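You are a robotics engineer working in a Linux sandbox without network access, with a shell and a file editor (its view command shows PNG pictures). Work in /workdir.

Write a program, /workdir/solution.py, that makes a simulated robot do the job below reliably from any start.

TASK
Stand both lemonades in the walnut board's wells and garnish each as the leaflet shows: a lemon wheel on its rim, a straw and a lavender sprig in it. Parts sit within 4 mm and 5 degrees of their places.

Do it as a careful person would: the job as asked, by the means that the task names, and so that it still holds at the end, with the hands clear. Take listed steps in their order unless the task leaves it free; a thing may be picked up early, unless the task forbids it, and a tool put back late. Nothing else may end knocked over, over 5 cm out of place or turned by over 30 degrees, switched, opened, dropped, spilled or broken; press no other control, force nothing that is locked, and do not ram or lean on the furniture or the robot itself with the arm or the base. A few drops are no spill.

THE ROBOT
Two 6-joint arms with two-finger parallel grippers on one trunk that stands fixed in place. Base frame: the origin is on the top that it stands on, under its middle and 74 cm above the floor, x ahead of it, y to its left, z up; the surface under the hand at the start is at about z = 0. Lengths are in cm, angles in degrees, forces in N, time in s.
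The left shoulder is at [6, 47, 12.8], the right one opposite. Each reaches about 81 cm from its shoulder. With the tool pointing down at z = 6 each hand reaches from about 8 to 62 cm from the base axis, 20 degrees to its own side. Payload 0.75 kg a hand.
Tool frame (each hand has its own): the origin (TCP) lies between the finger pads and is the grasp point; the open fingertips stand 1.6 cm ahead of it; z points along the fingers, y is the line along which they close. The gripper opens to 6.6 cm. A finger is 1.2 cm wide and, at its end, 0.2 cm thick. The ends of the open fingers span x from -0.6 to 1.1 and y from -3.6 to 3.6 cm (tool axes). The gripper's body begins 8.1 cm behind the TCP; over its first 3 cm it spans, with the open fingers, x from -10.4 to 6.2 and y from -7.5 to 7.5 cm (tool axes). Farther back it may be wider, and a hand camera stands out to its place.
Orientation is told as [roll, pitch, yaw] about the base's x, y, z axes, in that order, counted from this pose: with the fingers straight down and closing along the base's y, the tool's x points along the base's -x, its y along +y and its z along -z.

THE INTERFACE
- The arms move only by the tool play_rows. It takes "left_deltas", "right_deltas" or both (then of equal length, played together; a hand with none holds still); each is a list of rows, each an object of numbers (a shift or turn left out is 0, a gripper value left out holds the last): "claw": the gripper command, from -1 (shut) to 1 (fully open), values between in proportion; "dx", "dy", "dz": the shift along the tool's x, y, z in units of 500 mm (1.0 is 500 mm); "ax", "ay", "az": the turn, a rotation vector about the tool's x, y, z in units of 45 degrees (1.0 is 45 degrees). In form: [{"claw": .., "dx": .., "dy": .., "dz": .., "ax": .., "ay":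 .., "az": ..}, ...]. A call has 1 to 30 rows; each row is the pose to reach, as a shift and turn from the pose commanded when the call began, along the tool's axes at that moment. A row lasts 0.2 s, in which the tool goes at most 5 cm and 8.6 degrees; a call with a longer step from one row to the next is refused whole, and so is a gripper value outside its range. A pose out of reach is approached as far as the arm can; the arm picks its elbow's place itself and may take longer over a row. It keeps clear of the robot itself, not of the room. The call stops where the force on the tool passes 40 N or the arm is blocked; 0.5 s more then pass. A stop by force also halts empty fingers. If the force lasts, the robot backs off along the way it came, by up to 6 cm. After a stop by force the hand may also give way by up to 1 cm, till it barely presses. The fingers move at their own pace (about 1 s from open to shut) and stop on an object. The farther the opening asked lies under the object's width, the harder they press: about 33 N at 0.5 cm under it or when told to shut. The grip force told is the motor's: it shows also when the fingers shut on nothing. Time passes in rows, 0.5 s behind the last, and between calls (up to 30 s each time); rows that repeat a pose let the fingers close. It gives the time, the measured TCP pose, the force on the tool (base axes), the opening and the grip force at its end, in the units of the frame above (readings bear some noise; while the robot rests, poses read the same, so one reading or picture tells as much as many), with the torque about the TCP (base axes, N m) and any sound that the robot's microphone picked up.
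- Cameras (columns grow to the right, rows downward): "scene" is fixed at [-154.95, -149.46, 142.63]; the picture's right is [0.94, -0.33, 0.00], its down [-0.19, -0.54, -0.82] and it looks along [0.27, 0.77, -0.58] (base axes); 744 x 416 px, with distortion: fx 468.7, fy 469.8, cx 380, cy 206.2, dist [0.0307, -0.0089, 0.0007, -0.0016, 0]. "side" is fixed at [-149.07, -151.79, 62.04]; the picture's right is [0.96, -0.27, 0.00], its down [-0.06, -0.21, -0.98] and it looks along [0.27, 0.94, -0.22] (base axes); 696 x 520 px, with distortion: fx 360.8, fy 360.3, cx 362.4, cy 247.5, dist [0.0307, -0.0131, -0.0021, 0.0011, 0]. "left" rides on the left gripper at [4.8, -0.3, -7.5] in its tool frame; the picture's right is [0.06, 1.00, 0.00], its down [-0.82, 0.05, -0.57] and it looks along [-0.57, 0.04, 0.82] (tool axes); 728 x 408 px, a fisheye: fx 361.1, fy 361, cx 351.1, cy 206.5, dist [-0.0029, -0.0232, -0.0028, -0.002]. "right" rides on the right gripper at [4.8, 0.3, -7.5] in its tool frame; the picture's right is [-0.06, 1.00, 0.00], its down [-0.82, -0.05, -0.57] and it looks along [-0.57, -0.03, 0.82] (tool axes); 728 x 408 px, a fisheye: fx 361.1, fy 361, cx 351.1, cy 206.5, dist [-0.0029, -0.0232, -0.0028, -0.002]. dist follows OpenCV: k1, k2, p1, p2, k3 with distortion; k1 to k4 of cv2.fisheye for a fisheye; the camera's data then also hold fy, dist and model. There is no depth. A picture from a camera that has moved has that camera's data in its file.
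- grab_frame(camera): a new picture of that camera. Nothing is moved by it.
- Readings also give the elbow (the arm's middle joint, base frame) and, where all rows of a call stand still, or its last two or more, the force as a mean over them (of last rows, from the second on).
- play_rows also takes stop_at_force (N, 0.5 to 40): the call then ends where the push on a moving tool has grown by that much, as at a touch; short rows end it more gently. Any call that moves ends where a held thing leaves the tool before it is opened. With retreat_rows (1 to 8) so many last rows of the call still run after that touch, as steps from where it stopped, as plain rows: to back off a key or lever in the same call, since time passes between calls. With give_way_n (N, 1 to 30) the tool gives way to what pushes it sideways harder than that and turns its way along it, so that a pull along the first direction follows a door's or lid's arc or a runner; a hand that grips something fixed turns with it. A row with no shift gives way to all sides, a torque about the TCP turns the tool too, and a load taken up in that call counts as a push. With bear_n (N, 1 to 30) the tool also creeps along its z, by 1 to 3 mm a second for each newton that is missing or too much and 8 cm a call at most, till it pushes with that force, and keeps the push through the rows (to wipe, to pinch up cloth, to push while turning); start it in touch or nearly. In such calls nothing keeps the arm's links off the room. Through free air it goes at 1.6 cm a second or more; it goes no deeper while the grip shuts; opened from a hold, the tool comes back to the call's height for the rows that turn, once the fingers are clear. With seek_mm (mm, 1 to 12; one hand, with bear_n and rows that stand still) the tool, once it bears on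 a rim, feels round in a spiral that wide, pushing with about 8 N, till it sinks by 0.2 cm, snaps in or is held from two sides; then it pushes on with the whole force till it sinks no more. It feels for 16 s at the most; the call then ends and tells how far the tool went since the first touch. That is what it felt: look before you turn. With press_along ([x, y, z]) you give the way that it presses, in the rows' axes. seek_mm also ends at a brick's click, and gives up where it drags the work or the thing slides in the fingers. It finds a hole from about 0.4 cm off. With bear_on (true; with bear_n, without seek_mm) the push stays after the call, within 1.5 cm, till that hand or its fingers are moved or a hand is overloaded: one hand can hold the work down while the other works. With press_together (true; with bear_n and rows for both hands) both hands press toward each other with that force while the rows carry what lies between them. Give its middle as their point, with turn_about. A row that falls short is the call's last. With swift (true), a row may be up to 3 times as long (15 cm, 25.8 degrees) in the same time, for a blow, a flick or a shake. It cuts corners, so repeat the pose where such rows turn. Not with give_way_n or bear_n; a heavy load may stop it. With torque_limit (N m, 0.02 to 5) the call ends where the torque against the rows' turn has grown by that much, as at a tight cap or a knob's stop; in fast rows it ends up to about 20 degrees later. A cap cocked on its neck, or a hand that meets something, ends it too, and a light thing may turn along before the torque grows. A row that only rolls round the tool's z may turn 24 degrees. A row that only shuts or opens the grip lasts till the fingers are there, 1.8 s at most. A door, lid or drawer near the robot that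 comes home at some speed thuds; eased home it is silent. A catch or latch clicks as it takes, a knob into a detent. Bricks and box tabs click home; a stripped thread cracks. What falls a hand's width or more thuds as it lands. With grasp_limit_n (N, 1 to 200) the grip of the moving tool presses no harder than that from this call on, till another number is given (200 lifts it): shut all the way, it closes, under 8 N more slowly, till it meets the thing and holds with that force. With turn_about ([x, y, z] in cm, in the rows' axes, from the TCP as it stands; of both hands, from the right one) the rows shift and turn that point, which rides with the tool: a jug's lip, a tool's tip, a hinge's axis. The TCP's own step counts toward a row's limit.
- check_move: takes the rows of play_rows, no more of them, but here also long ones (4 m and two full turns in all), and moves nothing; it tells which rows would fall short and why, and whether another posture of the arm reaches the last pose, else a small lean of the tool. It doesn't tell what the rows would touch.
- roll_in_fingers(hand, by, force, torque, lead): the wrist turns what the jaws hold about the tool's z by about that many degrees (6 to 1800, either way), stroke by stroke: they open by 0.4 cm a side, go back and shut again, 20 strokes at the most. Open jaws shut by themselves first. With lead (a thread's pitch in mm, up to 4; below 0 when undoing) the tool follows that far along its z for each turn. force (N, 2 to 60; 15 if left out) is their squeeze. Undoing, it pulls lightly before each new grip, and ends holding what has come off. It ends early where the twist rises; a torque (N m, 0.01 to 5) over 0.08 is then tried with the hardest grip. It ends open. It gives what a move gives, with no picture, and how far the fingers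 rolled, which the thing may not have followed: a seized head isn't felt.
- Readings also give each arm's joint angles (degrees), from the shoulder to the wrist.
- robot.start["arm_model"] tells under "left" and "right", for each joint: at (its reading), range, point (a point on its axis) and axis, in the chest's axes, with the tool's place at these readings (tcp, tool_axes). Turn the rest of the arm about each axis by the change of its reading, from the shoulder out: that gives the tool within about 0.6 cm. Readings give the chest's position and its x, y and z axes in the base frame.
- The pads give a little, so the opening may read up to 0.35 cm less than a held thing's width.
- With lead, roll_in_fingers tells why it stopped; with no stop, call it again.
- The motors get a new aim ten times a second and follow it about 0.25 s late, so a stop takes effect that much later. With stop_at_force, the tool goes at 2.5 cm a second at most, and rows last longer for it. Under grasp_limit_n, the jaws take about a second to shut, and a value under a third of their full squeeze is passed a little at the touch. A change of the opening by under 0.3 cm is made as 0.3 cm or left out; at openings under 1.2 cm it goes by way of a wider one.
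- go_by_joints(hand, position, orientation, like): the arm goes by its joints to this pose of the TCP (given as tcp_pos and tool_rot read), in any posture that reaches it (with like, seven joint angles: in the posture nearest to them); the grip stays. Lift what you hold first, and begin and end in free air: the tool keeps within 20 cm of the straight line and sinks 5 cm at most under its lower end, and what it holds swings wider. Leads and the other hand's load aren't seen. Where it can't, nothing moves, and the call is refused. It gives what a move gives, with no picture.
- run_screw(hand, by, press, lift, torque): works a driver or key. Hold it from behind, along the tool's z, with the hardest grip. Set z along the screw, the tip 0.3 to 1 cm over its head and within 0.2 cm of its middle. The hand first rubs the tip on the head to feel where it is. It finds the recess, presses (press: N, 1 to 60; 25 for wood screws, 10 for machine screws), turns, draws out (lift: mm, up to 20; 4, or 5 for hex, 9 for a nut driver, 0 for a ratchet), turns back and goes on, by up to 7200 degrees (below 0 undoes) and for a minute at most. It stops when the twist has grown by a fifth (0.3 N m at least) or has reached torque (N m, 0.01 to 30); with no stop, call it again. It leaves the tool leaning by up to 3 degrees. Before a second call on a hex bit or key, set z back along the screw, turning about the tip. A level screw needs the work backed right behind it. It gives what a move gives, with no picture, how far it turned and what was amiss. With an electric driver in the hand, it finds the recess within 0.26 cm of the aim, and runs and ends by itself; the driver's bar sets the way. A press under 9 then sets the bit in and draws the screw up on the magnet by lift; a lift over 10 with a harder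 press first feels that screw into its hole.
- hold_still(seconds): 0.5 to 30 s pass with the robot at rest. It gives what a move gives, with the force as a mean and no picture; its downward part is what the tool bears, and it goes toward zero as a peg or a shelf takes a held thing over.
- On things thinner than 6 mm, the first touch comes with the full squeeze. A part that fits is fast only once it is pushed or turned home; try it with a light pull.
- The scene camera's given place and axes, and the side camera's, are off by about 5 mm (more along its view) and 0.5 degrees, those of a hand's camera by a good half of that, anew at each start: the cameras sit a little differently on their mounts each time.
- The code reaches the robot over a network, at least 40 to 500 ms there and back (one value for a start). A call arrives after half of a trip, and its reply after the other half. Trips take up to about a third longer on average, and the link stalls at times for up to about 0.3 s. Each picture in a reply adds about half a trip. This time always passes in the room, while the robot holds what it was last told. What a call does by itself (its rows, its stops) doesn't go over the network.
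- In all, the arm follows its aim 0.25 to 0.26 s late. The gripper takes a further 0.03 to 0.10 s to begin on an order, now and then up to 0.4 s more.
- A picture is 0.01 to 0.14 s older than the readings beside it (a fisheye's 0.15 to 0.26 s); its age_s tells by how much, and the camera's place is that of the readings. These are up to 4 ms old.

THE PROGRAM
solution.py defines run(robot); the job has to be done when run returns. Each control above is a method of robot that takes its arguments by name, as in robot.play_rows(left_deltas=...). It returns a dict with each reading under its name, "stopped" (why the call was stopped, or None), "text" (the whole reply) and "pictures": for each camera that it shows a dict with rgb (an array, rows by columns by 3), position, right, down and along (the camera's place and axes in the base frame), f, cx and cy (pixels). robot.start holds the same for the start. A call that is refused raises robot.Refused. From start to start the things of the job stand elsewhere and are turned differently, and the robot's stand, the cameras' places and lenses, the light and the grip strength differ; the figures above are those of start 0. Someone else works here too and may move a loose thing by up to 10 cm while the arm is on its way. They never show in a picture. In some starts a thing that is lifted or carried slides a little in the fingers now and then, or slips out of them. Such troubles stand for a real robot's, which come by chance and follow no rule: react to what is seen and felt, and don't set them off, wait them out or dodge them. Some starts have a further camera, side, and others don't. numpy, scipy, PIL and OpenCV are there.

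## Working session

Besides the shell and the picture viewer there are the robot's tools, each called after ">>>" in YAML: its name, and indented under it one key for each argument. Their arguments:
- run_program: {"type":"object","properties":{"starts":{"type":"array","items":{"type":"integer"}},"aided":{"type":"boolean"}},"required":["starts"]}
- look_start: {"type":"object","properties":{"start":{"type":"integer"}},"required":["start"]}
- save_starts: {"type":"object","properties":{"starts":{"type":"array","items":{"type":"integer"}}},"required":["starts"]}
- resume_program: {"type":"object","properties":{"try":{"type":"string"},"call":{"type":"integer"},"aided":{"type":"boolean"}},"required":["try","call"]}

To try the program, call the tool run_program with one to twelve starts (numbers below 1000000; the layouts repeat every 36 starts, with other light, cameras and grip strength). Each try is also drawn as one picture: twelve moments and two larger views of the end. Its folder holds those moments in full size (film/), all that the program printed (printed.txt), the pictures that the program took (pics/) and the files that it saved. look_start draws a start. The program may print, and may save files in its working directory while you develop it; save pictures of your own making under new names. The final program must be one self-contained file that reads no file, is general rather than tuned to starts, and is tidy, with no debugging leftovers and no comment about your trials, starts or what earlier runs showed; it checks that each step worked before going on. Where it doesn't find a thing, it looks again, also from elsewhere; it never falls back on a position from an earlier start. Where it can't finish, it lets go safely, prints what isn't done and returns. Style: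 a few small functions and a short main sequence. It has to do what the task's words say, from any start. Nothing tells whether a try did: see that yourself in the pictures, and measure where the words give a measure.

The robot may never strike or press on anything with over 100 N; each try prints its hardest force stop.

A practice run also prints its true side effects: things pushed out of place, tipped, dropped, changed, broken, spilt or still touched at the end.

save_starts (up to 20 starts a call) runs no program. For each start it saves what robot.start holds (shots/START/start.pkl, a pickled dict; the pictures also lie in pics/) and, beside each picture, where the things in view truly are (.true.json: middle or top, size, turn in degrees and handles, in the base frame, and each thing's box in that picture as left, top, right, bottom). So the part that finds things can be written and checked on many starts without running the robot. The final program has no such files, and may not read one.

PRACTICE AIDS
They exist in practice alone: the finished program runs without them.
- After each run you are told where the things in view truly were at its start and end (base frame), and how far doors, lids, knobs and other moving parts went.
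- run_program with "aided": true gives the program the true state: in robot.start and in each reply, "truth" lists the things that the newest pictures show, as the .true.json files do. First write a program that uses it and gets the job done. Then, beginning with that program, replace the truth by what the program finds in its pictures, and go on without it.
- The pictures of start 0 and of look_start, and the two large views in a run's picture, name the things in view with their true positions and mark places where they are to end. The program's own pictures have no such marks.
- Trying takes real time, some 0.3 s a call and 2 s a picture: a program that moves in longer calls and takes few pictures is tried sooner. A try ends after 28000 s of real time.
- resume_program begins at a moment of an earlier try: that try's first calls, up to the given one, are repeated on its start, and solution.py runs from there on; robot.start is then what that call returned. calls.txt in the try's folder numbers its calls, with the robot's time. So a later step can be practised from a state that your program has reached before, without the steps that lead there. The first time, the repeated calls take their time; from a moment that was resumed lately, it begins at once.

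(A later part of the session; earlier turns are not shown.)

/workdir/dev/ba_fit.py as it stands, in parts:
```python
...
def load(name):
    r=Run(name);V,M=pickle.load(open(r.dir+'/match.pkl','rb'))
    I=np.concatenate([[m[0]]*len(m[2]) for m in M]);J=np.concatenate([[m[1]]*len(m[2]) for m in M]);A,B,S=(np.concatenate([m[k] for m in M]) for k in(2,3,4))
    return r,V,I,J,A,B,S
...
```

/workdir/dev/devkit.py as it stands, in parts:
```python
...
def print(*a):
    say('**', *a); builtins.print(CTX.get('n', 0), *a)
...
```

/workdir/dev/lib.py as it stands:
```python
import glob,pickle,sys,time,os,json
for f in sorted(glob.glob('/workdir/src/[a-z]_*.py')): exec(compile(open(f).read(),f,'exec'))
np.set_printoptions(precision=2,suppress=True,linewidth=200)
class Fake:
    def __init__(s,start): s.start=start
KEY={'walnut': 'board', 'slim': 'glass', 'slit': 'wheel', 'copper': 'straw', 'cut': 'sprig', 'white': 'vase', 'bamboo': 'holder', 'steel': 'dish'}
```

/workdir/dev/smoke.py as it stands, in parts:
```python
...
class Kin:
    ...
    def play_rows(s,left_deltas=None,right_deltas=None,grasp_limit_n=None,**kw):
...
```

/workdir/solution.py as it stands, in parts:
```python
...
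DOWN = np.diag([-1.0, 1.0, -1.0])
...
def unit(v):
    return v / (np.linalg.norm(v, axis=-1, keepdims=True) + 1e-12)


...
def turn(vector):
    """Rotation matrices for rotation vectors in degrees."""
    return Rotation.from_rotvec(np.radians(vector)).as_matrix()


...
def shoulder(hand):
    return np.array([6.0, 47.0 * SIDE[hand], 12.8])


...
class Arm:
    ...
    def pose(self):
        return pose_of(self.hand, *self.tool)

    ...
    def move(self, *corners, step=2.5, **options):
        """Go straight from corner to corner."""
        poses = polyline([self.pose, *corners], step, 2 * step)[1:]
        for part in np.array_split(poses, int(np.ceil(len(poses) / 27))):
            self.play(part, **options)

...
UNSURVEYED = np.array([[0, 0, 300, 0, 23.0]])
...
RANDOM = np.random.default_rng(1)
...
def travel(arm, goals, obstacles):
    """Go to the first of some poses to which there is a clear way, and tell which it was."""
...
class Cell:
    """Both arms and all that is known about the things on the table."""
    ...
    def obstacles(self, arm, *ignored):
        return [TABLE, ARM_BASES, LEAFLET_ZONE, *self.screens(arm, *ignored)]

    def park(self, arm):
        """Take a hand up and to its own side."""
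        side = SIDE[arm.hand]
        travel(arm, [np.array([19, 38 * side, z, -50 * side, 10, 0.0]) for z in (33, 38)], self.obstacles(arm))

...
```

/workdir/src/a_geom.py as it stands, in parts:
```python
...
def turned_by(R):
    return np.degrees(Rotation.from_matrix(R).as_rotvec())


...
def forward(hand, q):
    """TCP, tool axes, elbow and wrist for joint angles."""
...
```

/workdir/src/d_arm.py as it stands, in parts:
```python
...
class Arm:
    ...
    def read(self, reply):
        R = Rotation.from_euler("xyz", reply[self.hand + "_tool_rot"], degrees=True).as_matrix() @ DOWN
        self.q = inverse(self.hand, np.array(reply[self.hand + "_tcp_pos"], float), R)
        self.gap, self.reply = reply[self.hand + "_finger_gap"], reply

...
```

View /tmp/s.png

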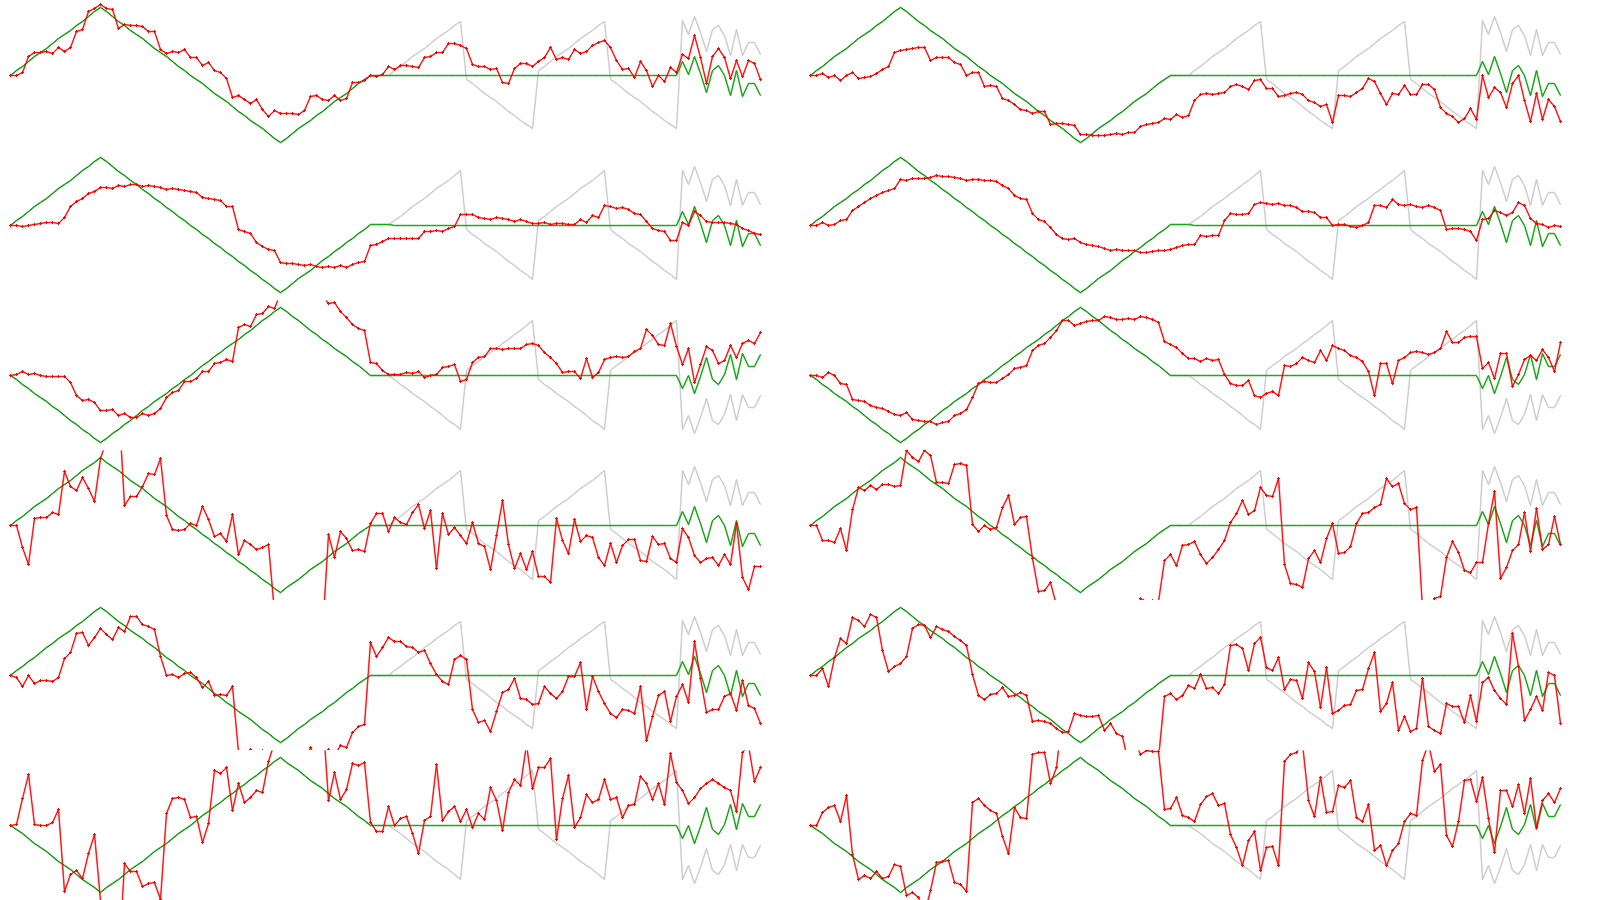

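```bash
cd /workdir; cat > /tmp/f.py <<'EOF'
exec(open('/workdir/dev/lib.py').read())
L=pickle.load(open(f'/workdir/runs/017_start0/log.pkl','rb'))
base=L[0][1][-1];print(base);p0,R0=forward('left',base)[:2]
for l in L[:64]:
    p,R=forward('left',l[2])[:2];pc,Rc=forward('left',l[1][-1])[:2]
    print(l[1][-1]-base,l[2]-base,np.array(l[6])[[0,1,3,4,5,6]]-base if l[6] else '',p-pc,turned_by(R@Rc.T))
EOF
python3 /tmp/f.py
```

```text
[ 81.49   7.21  80.46 -17.79  46.42  24.36]
[0. 0. 0. 0. 0. 0.] [0. 0. 0. 0. 0. 0.] [ 0.01  0.09 -0.06  0.09 -0.02 -0.06] [0. 0. 0.] [0. 0. 0.]
[ 0.05  0.1  -0.1   0.04  0.04 -0.04] [ 0.   -0.    0.02 -0.01 -0.02  0.01] [ 0.01  0.09 -0.06  0.09 -0.02 -0.06] [0.05 0.05 0.02] [-0.04 -0.02  0.07]
[ 0.1   0.2  -0.2   0.08  0.08 -0.08] [ 0.03 -0.03  0.09 -0.2  -0.11  0.24] [ 0.01  0.09 -0.06 -0.11 -0.02  0.04] [0.1  0.1  0.06] [-0.18 -0.08  0.23]
[ 0.15  0.3  -0.3   0.12  0.12 -0.12] [ 0.21 -0.    0.01 -0.35 -0.01  0.45] [ 0.21  0.09 -0.06 -0.21 -0.02  0.34] [0.03 0.13 0.11] [-0.22 -0.1   0.3 ]
[ 0.2   0.4  -0.4   0.16  0.16 -0.16] [ 0.25  0.01  0.04  0.06 -0.08  0.  ] [ 0.21  0.09 -0.06  0.19 -0.02 -0.26] [-0.06  0.14  0.09] [-0.21 -0.01 -0.01]
[ 0.25  0.5  -0.5   0.2   0.2  -0.2 ] [ 0.25  0.03 -0.    0.07 -0.05 -0.  ] [ 0.21  0.09 -0.06  0.29 -0.02 -0.26] [-0.02  0.18  0.13] [-0.25 -0.03  0.06]
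[ 0.3   0.6  -0.6   0.24  0.24 -0.24] [ 0.26  0.05 -0.03  0.07 -0.04 -0.  ] [ 0.21  0.09 -0.16  0.29 -0.02 -0.26] [0.03 0.22 0.16] [-0.3  -0.05  0.12]
[ 0.35  0.7  -0.7   0.28  0.28 -0.28] [ 0.24  0.05 -0.02  0.11 -0.06  0.03] [ 0.21  0.09 -0.16  0.29 -0.02 -0.16] [0.08 0.27 0.19] [-0.37 -0.01  0.21]
[ 0.4   0.8  -0.8   0.32  0.32 -0.32] [ 0.3   0.03 -0.04  0.09 -0.02  0.14] [ 0.31  0.09 -0.16  0.19 -0.02  0.04] [0.08 0.33 0.24] [-0.44  0.03  0.3 ]
[ 0.45  0.9  -0.9   0.36  0.36 -0.36] [ 0.26  0.16 -0.03  0.48  0.15 -0.59] [ 0.31  0.29 -0.16  0.39  0.18 -0.56] [0.08 0.38 0.07] [-0.01 -0.05 -0.03]
[ 0.5  1.  -1.   0.4  0.4 -0.4] [ 0.3   0.4  -0.17  0.34  0.2  -0.44] [ 0.31  0.49 -0.26  0.39  0.18 -0.56] [ 0.14  0.34 -0.02] [ 0.06 -0.09  0.11]
[ 0.55  1.1  -1.1   0.44  0.44 -0.44] [ 0.48  0.53 -0.46  0.31  0.37 -0.4 ] [ 0.41  0.59 -0.46  0.39  0.28 -0.56] [0.05 0.3  0.07] [ 0.02 -0.11  0.08]
[ 0.6   1.2  -1.2   0.48  0.48 -0.48] [ 0.5   0.6  -0.57  0.43  0.38 -0.48] [ 0.51  0.59 -0.56  0.39  0.28 -0.46] [0.06 0.3  0.11] [-0.06 -0.06  0.07]
[ 0.65  1.3  -1.3   0.52  0.52 -0.52] [ 0.7   0.71 -0.54  0.33  0.27 -0.25] [ 0.71  0.79 -0.66  0.29  0.38 -0.26] [-0.06  0.26  0.05] [-0.13 -0.02  0.06]
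[ 0.7   1.4  -1.4   0.56  0.56 -0.56] [ 0.74  0.74 -0.6   0.21  0.34 -0.09] [ 0.71  0.79 -0.66  0.29  0.38 -0.26] [-0.01  0.31  0.09] [-0.18 -0.04  0.23]
[ 0.75  1.5  -1.5   0.6   0.6  -0.6 ] [ 0.78  0.84 -0.79  0.59  0.41 -0.67] [ 0.71  0.89 -0.86  0.79  0.38 -0.86] [-0.08  0.29  0.12] [-0.1  -0.08 -0.13]
[ 0.7   1.4  -1.4   0.56  0.56 -0.56] [ 0.74  0.84 -0.78  0.76  0.36 -0.81] [ 0.71  0.89 -0.86  0.79  0.38 -0.86] [-0.13  0.23  0.09] [-0.09  0.   -0.27]
[ 0.65  1.3  -1.3   0.52  0.52 -0.52] [ 0.73  0.82 -0.76  0.86  0.32 -0.95] [ 0.71  0.99 -0.96  0.89  0.48 -1.06] [-0.2   0.17  0.06] [-0.04  0.02 -0.44]
[ 0.6   1.2  -1.2   0.48  0.48 -0.48] [ 0.52  0.88 -0.89  1.13  0.42 -1.29] [ 0.51  0.99 -0.96  1.09  0.48 -1.26] [-0.1   0.13  0.03] [ 0.09  0.08 -0.51]
[ 0.55  1.1  -1.1   0.44  0.44 -0.44] [ 0.56  0.85 -0.85  0.17  0.39 -0.35] [ 0.51  0.99 -0.96  0.29  0.48 -0.46] [0.04 0.12 0.08] [-0.05 -0.21  0.05]
[ 0.5  1.  -1.   0.4  0.4 -0.4] [ 0.55  0.89 -0.94  0.25  0.52 -0.42] [ 0.61  0.99 -0.96  0.29  0.48 -0.46] [-0.01  0.07  0.04] [ 0.09 -0.15 -0.02]
[ 0.45  0.9  -0.9   0.36  0.36 -0.36] [ 0.55  0.89 -0.94  0.25  0.52 -0.42] [ 0.61  0.99 -0.96  0.19  0.58 -0.46] [-0.06  0.02  0.01] [ 0.13 -0.13 -0.08]
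[ 0.4   0.8  -0.8   0.32  0.32 -0.32] [ 0.54  0.85 -0.86  0.34  0.45 -0.54] [ 0.61  0.99 -0.96  0.39  0.58 -0.56] [-0.12 -0.02 -0.03] [ 0.18 -0.11 -0.25]
[ 0.35  0.7  -0.7   0.28  0.28 -0.28] [ 0.49  0.88 -0.91  0.46  0.43 -0.52] [ 0.51  0.99 -0.96  0.49  0.38 -0.56] [-0.15 -0.1  -0.06] [ 0.17  0.03 -0.26]
[ 0.3   0.6  -0.6   0.24  0.24 -0.24] [ 0.49  0.86 -0.86  0.45  0.4  -0.51] [ 0.51  0.99 -0.96  0.49  0.38 -0.56] [-0.2  -0.14 -0.1 ] [ 0.21  0.05 -0.33]
[ 0.25  0.5  -0.5   0.2   0.2  -0.2 ] [ 0.28  0.83 -0.75  0.59  0.16 -0.66] [ 0.31  0.89 -0.86  0.69  0.28 -0.76] [-0.11 -0.18 -0.14] [ 0.14  0.08 -0.37]
[ 0.2   0.4  -0.4   0.16  0.16 -0.16] [ 0.24  0.79 -0.5   0.08 -0.01  0.1 ] [ 0.31  0.89 -0.66  0.09  0.08  0.14] [-0.   -0.18 -0.25] [0.06 0.12 0.09]
[ 0.15  0.3  -0.3   0.12  0.12 -0.12] [ 0.26  0.82 -0.39 -0.04  0.    0.23] [ 0.31  0.89 -0.56  0.09  0.08  0.14] [-0.04 -0.21 -0.38] [0.23 0.12 0.1 ]
[ 0.1   0.2  -0.2   0.08  0.08 -0.08] [ 0.25  0.8  -0.34 -0.05 -0.02  0.24] [ 0.31  0.89 -0.46  0.09  0.08  0.14] [-0.09 -0.26 -0.42] [0.27 0.14 0.03]
[ 0.05  0.1  -0.1   0.04  0.04 -0.04] [ 0.28  0.78 -0.15 -0.04  0.01  0.22] [ 0.31  0.89 -0.26 -0.01  0.08  0.14] [-0.16 -0.26 -0.59] [ 0.52  0.19 -0.06]
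[ 0. -0.  0.  0.  0.  0.] [ 0.2   0.74 -0.14  0.01  0.02  0.06] [ 0.21  0.89 -0.26  0.09 -0.02  0.04] [-0.15 -0.28 -0.6 ] [ 0.6   0.14 -0.15]
[-0.05 -0.1   0.1  -0.04 -0.04  0.04] [ 0.2   0.72 -0.07 -0.   -0.02  0.08] [ 0.21  0.79 -0.16  0.09 -0.02  0.04] [-0.2  -0.32 -0.65] [ 0.64  0.16 -0.22]
[-0.1  -0.2   0.2  -0.08 -0.08  0.08] [ 0.11  0.61  0.07  0.16 -0.11 -0.15] [ 0.11  0.79 -0.06  0.09 -0.02 -0.06] [-0.21 -0.32 -0.68] [ 0.69  0.18 -0.38]
[-0.15 -0.3   0.3  -0.12 -0.12  0.12] [ 0.14  0.59  0.08  0.04 -0.06  0.01] [ 0.11  0.69 -0.06  0.09 -0.02 -0.06] [-0.26 -0.36 -0.7 ] [ 0.73  0.2  -0.35]
[-0.2  -0.4   0.4  -0.16 -0.16  0.16] [ 0.05  0.57  0.27 -0.1  -0.18  0.49] [ 0.01  0.69  0.14 -0.01 -0.02  0.44] [-0.2  -0.37 -0.81] [ 0.69  0.4  -0.04]
[-0.25 -0.5   0.5  -0.2  -0.2   0.2 ] [ 0.03  0.55  0.27 -0.08 -0.18  0.46] [ 0.01  0.69  0.14 -0.11 -0.02  0.44] [-0.23 -0.41 -0.83] [ 0.73  0.42 -0.1 ]
[-0.3  -0.6   0.6  -0.24 -0.24  0.24] [-0.04  0.41  0.34 -0.15 -0.19  0.51] [-0.09  0.49  0.24 -0.11 -0.02  0.44] [-0.21 -0.4  -0.77] [ 0.68  0.4  -0.07]
[-0.35 -0.7   0.7  -0.28 -0.28  0.28] [-0.25  0.4   0.29  0.09 -0.1   0.13] [-0.19  0.49  0.24 -0.01 -0.12  0.24] [-0.11 -0.4  -0.8 ] [ 0.85  0.4  -0.16]
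[-0.4  -0.8   0.8  -0.32 -0.32  0.32] [-0.23 -0.1   1.05 -0.26 -0.69  0.37] [-0.19 -0.01  0.94 -0.11 -0.62  0.24] [-0.16 -0.28 -0.76] [ 0.57  0.18 -0.25]
[-0.45 -0.9   0.9  -0.36 -0.36  0.36] [-0.27 -0.14  1.12 -0.14 -0.76  0.2 ] [-0.19 -0.11  1.04 -0.21 -0.62  0.24] [-0.2  -0.32 -0.8 ] [ 0.61  0.2  -0.42]
[-0.5 -1.   1.  -0.4 -0.4  0.4] [-0.31 -0.19  1.08 -0.17 -0.66  0.24] [-0.29 -0.21  1.04 -0.21 -0.62  0.24] [-0.2  -0.34 -0.78] [ 0.65  0.22 -0.38]
[-0.55 -1.1   1.1  -0.44 -0.44  0.44] [-0.28 -0.39  1.34 -0.22 -0.7   0.31] [-0.29 -0.31  1.24 -0.21 -0.62  0.24] [-0.29 -0.29 -0.8 ] [ 0.7   0.24 -0.45]
[-0.6  -1.2   1.2  -0.48 -0.48  0.48] [-0.38 -0.47  1.38 -0.2  -0.67  0.29] [-0.39 -0.41  1.34 -0.21 -0.72  0.24] [-0.24 -0.28 -0.8 ] [ 0.74  0.26 -0.41]
[-0.65 -1.3   1.3  -0.52 -0.52  0.52] [-0.46 -0.54  1.53 -0.18 -0.87  0.56] [-0.39 -0.41  1.34 -0.21 -0.72  0.64] [-0.24 -0.32 -0.83] [ 0.58  0.47 -0.28]
[-0.7  -1.4   1.4  -0.56 -0.56  0.56] [-0.4  -0.57  1.48 -0.78 -0.69  0.74] [-0.39 -0.51  1.34 -0.71 -0.72  0.64] [-0.19 -0.32 -0.79] [ 0.74  0.03 -0.22]
[-0.75 -1.5   1.5  -0.6  -0.6   0.6 ] [-0.43 -0.83  1.83 -0.78 -0.8   0.75] [-0.39 -0.71  1.64 -0.71 -0.72  0.64] [-0.24 -0.24 -0.83] [ 0.79  0.05 -0.28]
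[-0.7  -1.4   1.4  -0.56 -0.56  0.56] [-0.43 -0.86  1.86 -0.77 -0.79  0.74] [-0.39 -0.71  1.64 -0.71 -0.72  0.64] [-0.19 -0.17 -0.79] [ 0.74  0.03 -0.22]
[-0.65 -1.3   1.3  -0.52 -0.52  0.52] [-0.43 -0.86  1.84 -0.77 -0.77  0.73] [-0.39 -0.71  1.64 -0.71 -0.72  0.64] [-0.15 -0.12 -0.75] [ 0.7   0.01 -0.15]
[-0.6  -1.2   1.2  -0.48 -0.48  0.48] [-0.44 -0.88  1.83 -0.76 -0.74  0.71] [-0.39 -0.71  1.64 -0.71 -0.72  0.64] [-0.1  -0.05 -0.7 ] [ 0.65 -0.01 -0.09]
[-0.55 -1.1   1.1  -0.44 -0.44  0.44] [-0.39 -0.91  1.82 -0.84 -0.79  0.79] [-0.39 -0.81  1.64 -0.81 -0.72  0.64] [-0.08 -0.01 -0.62] [ 0.52 -0.07 -0.02]
[-0.5 -1.   1.  -0.4 -0.4  0.4] [-0.24 -0.88  1.72 -1.07 -0.64  1.1 ] [-0.29 -0.81  1.64 -1.01 -0.72  0.94] [-0.11  0.02 -0.56] [ 0.47 -0.09  0.15]
[-0.45 -0.9   0.9  -0.36 -0.36  0.36] [-0.23 -0.92  1.79 -1.14 -0.75  1.17] [-0.29 -0.81  1.64 -1.01 -0.72  0.94] [-0.06  0.08 -0.51] [ 0.34 -0.15  0.21]
[-0.4  -0.8   0.8  -0.32 -0.32  0.32] [-0.28 -0.94  1.8  -0.97 -0.8   1.01] [-0.29 -0.81  1.64 -1.01 -0.72  1.04] [-0.02  0.13 -0.47] [ 0.27 -0.11  0.2 ]
[-0.35 -0.7   0.7  -0.28 -0.28  0.28] [-0.28 -0.92  1.58 -0.09 -0.66  0.22] [-0.29 -0.81  1.44 -0.11 -0.62  0.24] [-0.16  0.13 -0.4 ] [ 0.28  0.19 -0.23]
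[-0.3  -0.6   0.6  -0.24 -0.24  0.24] [-0.23 -0.93  1.6  -0.29 -0.72  0.46] [-0.29 -0.81  1.34 -0.11 -0.62  0.24] [-0.12  0.17 -0.35] [ 0.15  0.13 -0.07]
[-0.25 -0.5   0.5  -0.2  -0.2   0.2 ] [-0.29 -0.91  1.42 -0.06 -0.63  0.23] [-0.29 -0.81  1.24 -0.11 -0.52  0.24] [-0.06  0.21 -0.24] [ 0.07  0.17 -0.08]
[-0.2  -0.4   0.4  -0.16 -0.16  0.16] [-0.26 -0.94  1.27 -0.12 -0.64  0.32] [-0.29 -0.81  1.04 -0.11 -0.42  0.24] [-0.03  0.23 -0.06] [-0.18  0.12  0.01]
[-0.15 -0.3   0.3  -0.12 -0.12  0.12] [-0.09 -0.88  1.12 -0.23 -0.51  0.55] [-0.09 -0.81  1.04 -0.21 -0.42  0.44] [-0.1   0.23  0.01] [-0.25  0.16  0.1 ]
[-0.1  -0.2   0.2  -0.08 -0.08  0.08] [-0.08 -0.84  1.03 -0.22 -0.46  0.53] [-0.09 -0.71  0.94 -0.21 -0.42  0.54] [-0.05  0.27  0.06] [-0.3   0.14  0.17]
[-0.05 -0.1   0.1  -0.04 -0.04  0.04] [-0.06 -0.8   0.98 -0.23 -0.44  0.55] [-0.09 -0.71  0.84 -0.31 -0.42  0.54] [-0.02  0.3   0.09] [-0.34  0.12  0.23]
[0. 0. 0. 0. 0. 0.] [-0.   -0.45  0.27  0.01  0.29  0.02] [ 0.01 -0.41  0.24 -0.01  0.28 -0.06] [-0.02  0.26  0.14] [0.09 0.04 0.1 ]
[0. 0. 0. 0. 0. 0.] [-0.02 -0.44  0.25  0.1   0.16 -0.05]  [-0.03  0.22  0.17] [-0.03  0.06  0.02]
[0. 0. 0. 0. 0. 0.] [ 0.01 -0.36  0.09  0.1   0.25 -0.06]  [-0.04  0.18  0.2 ] [-0.03  0.06  0.02]
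[0. 0. 0. 0. 0. 0.] [ 0.09 -0.31  0.01 -0.06  0.33  0.17]  [-0.07  0.16  0.21] [-0.03  0.06  0.12]
```

```bash
cd /workdir; cat > dev/ex_fric.py <<'EOF'

import pickle, time
def run(robot):
    cell = Cell(robot); arm = cell.arms['left']; log=[]
    for a in cell.arms.values():
        back = 6 * unit((shoulder(a.hand) - a.pose[:3])[:2]); a.move(np.r_[a.pose[:2] + back, 30.5, a.pose[3:]]); cell.park(a)
    def note(tag,c,r):
        arm.read(r); log.append((tag,c,r['left_tcp_pos'],r['left_tool_rot'],r['left_ft_force'],r['left_wrist_torque'],r['time_s'],r['left_joint angles']))
    travel(arm,[np.array([18.5,-5.7,30,-64,49,0],float)],cell.obstacles(arm)+[UNSURVEYED]); base=forward('left',arm.q)[:2]
    at=lambda v:(base[0]+v[:3],turn(v[3:])@base[1])
    c=np.zeros(6)
    def cmd(seq,tag):
        nonlocal c
        p,R=map(np.array,zip(*[at(v) for v in [c,*seq]]))
        rows = np.c_[(p[1:] - p[0]) @ R[0] / 50, turned_by(R[0].T @ R[1:]) / 45]
        c=seq[-1]; note(tag,c,robot.play_rows(left_deltas=[dict(zip(("dx", "dy", "dz", "ax", "ay", "az"), row)) for row in rows.tolist()]))
    cmd([c],'zero')
    for tag,u in (('roll',np.r_[0,0,0,base[1][:,2]]*.1),('pitch',np.r_[0,0,0,base[1][:,1]]*.1),('down',np.r_[0,0,-.06,0,0,0]),('side',np.r_[base[1][:,1],0,0,0]*.06)):
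        for k in range(16): cmd([c+u],tag)
    for amp in (1,2):
      for k in range(12):
        v=c+RANDOM.normal(size=6)*[.1,.1,.1,.15,.15,.15]; cmd([v+[0,0,0,0,0,amp*(-1)**k],v],'kick%d'%amp)
    txt=robot.check_move(left_deltas=[dict(az=.01)])['text']; print(txt)
    v0=c
    for k in range(24):
        v=v0+np.r_[0,0,-.06,0,0,0]*min(k,12)+np.r_[0,0,0,base[1][:,1]]*.1*max(k-12,0); p,R=at(v)
        try: r=robot.go_by_joints(hand='left',position=p.tolist(),orientation=Rotation.from_matrix(R@DOWN).as_euler('xyz',degrees=True).tolist())
        except robot.Refused as e: print(e); break
        note('joints',v,r)
    print(r['text'])
    pickle.dump((base,log),open('log.pkl','wb'))
EOF
cat src/[a-y]_*.py dev/ex_fric.py > solution.py
```

```text
(no output)
```

>>> run_program:
  starts: [0]
  aided: true

```text
start 0: the program ran to its end; ended at 129 s after 119 calls; force stops 0; side effects: none; picture: runs/018_start0/film.png
truly, at the start (base frame, cm): walnut serving board middle [20.1, -0.5, 0.9], turned -94.0 degrees; slim lemonade glass middle [15.6, 18.7, 7.5], turned -124.0 degrees; slit lemon wheel middle [6.9, -22.1, 3.2], turned -32.0 degrees; copper straw middle [25.2, -22.7, 10.6], turned -79.0 degrees; cut lavender sprig middle [27.7, 19.5, 11.2], turned -91.0 degrees; slim lemonade glass middle [11.2, 33.9, 7.5], turned -74.0 degrees; slit lemon wheel middle [3.9, -26.8, 3.2], turned -32.0 degrees; copper straw middle [26.3, -28.1, 10.6], turned -79.0 degrees; cut lavender sprig middle [35.2, 28.8, 11.2], turned -111.0 degrees; leaflet middle [42.7, -6.6, 13.3], turned -89.0 degrees; white bud vase middle [27.1, 22.0, 3.5], turned -90.0 degrees; bamboo straw holder middle [25.7, -25.4, 2.5], turned -79.0 degrees; white bud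 vase middle [35.0, 31.4, 3.5], turned -109.0 degrees; steel garnish dish middle [8.2, -26.2, 1.8], turned -122.0 degrees
truly, at the end (base frame, cm): walnut serving board middle [20.1, -0.5, 0.9], turned -94.0 degrees; slim lemonade glass middle [15.6, 18.7, 7.5], turned -124.0 degrees; slit lemon wheel middle [6.9, -22.1, 3.2], turned -32.0 degrees; copper straw middle [25.2, -22.7, 10.6], turned -79.0 degrees; cut lavender sprig middle [27.7, 19.5, 11.2], turned -91.0 degrees; slim lemonade glass middle [11.2, 33.9, 7.5], turned -74.0 degrees; slit lemon wheel middle [3.9, -26.8, 3.2], turned -32.0 degrees; copper straw middle [26.3, -28.1, 10.6], turned -79.0 degrees; cut lavender sprig middle [35.2, 28.8, 11.2], turned -111.0 degrees; leaflet middle [42.7, -6.6, 13.3], turned -89.0 degrees; bamboo straw holder middle [25.7, -25.4, 2.5], turned -79.0 degrees; steel garnish dish middle [8.2, -26.2, 1.8], turned -122.0 degrees; white bud vase middle [27.1, 22.0, 3.5], turned -90.0 degrees
every row is in reach
time_s: 128.8
left_tcp_pos: [19.45, -5.45, 27.64]
left_tool_rot: [1.6, -46.7, -66.0]
left_ft_force: [-0.4, 2.7, -0.8]
left_wrist_torque: [-0.06, 0.0, -0.02]
left_finger_gap: 6.59
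left_gripper_force: 0.0
left_joint angles: [79.9, 7.9, 0.0, 82.8, -16.6, 45.0, 21.6]
left_elbow: [7.79, 37.11, 41.7]
right_tcp_pos: [18.93, -37.99, 33.08]
right_tool_rot: [-0.3, -10.0, 50.1]
right_ft_force: [0.2, 0.4, 0.0]
right_wrist_torque: [0.02, 0.01, 0.02]
right_finger_gap: 6.59
right_gripper_force: 0.1
right_joint angles: [31.2, -39.7, 0.0, 103.9, 3.0, 106.3, -17.8]
right_elbow: [-6.49, -54.59, 39.71]
chest position: [-0.0, -0.01, 12.81]
chest axes: [[1.0, 0.0, 0.0], [0.0, 1.0, 0.0], [0.0, 0.0, 1.0]]
```

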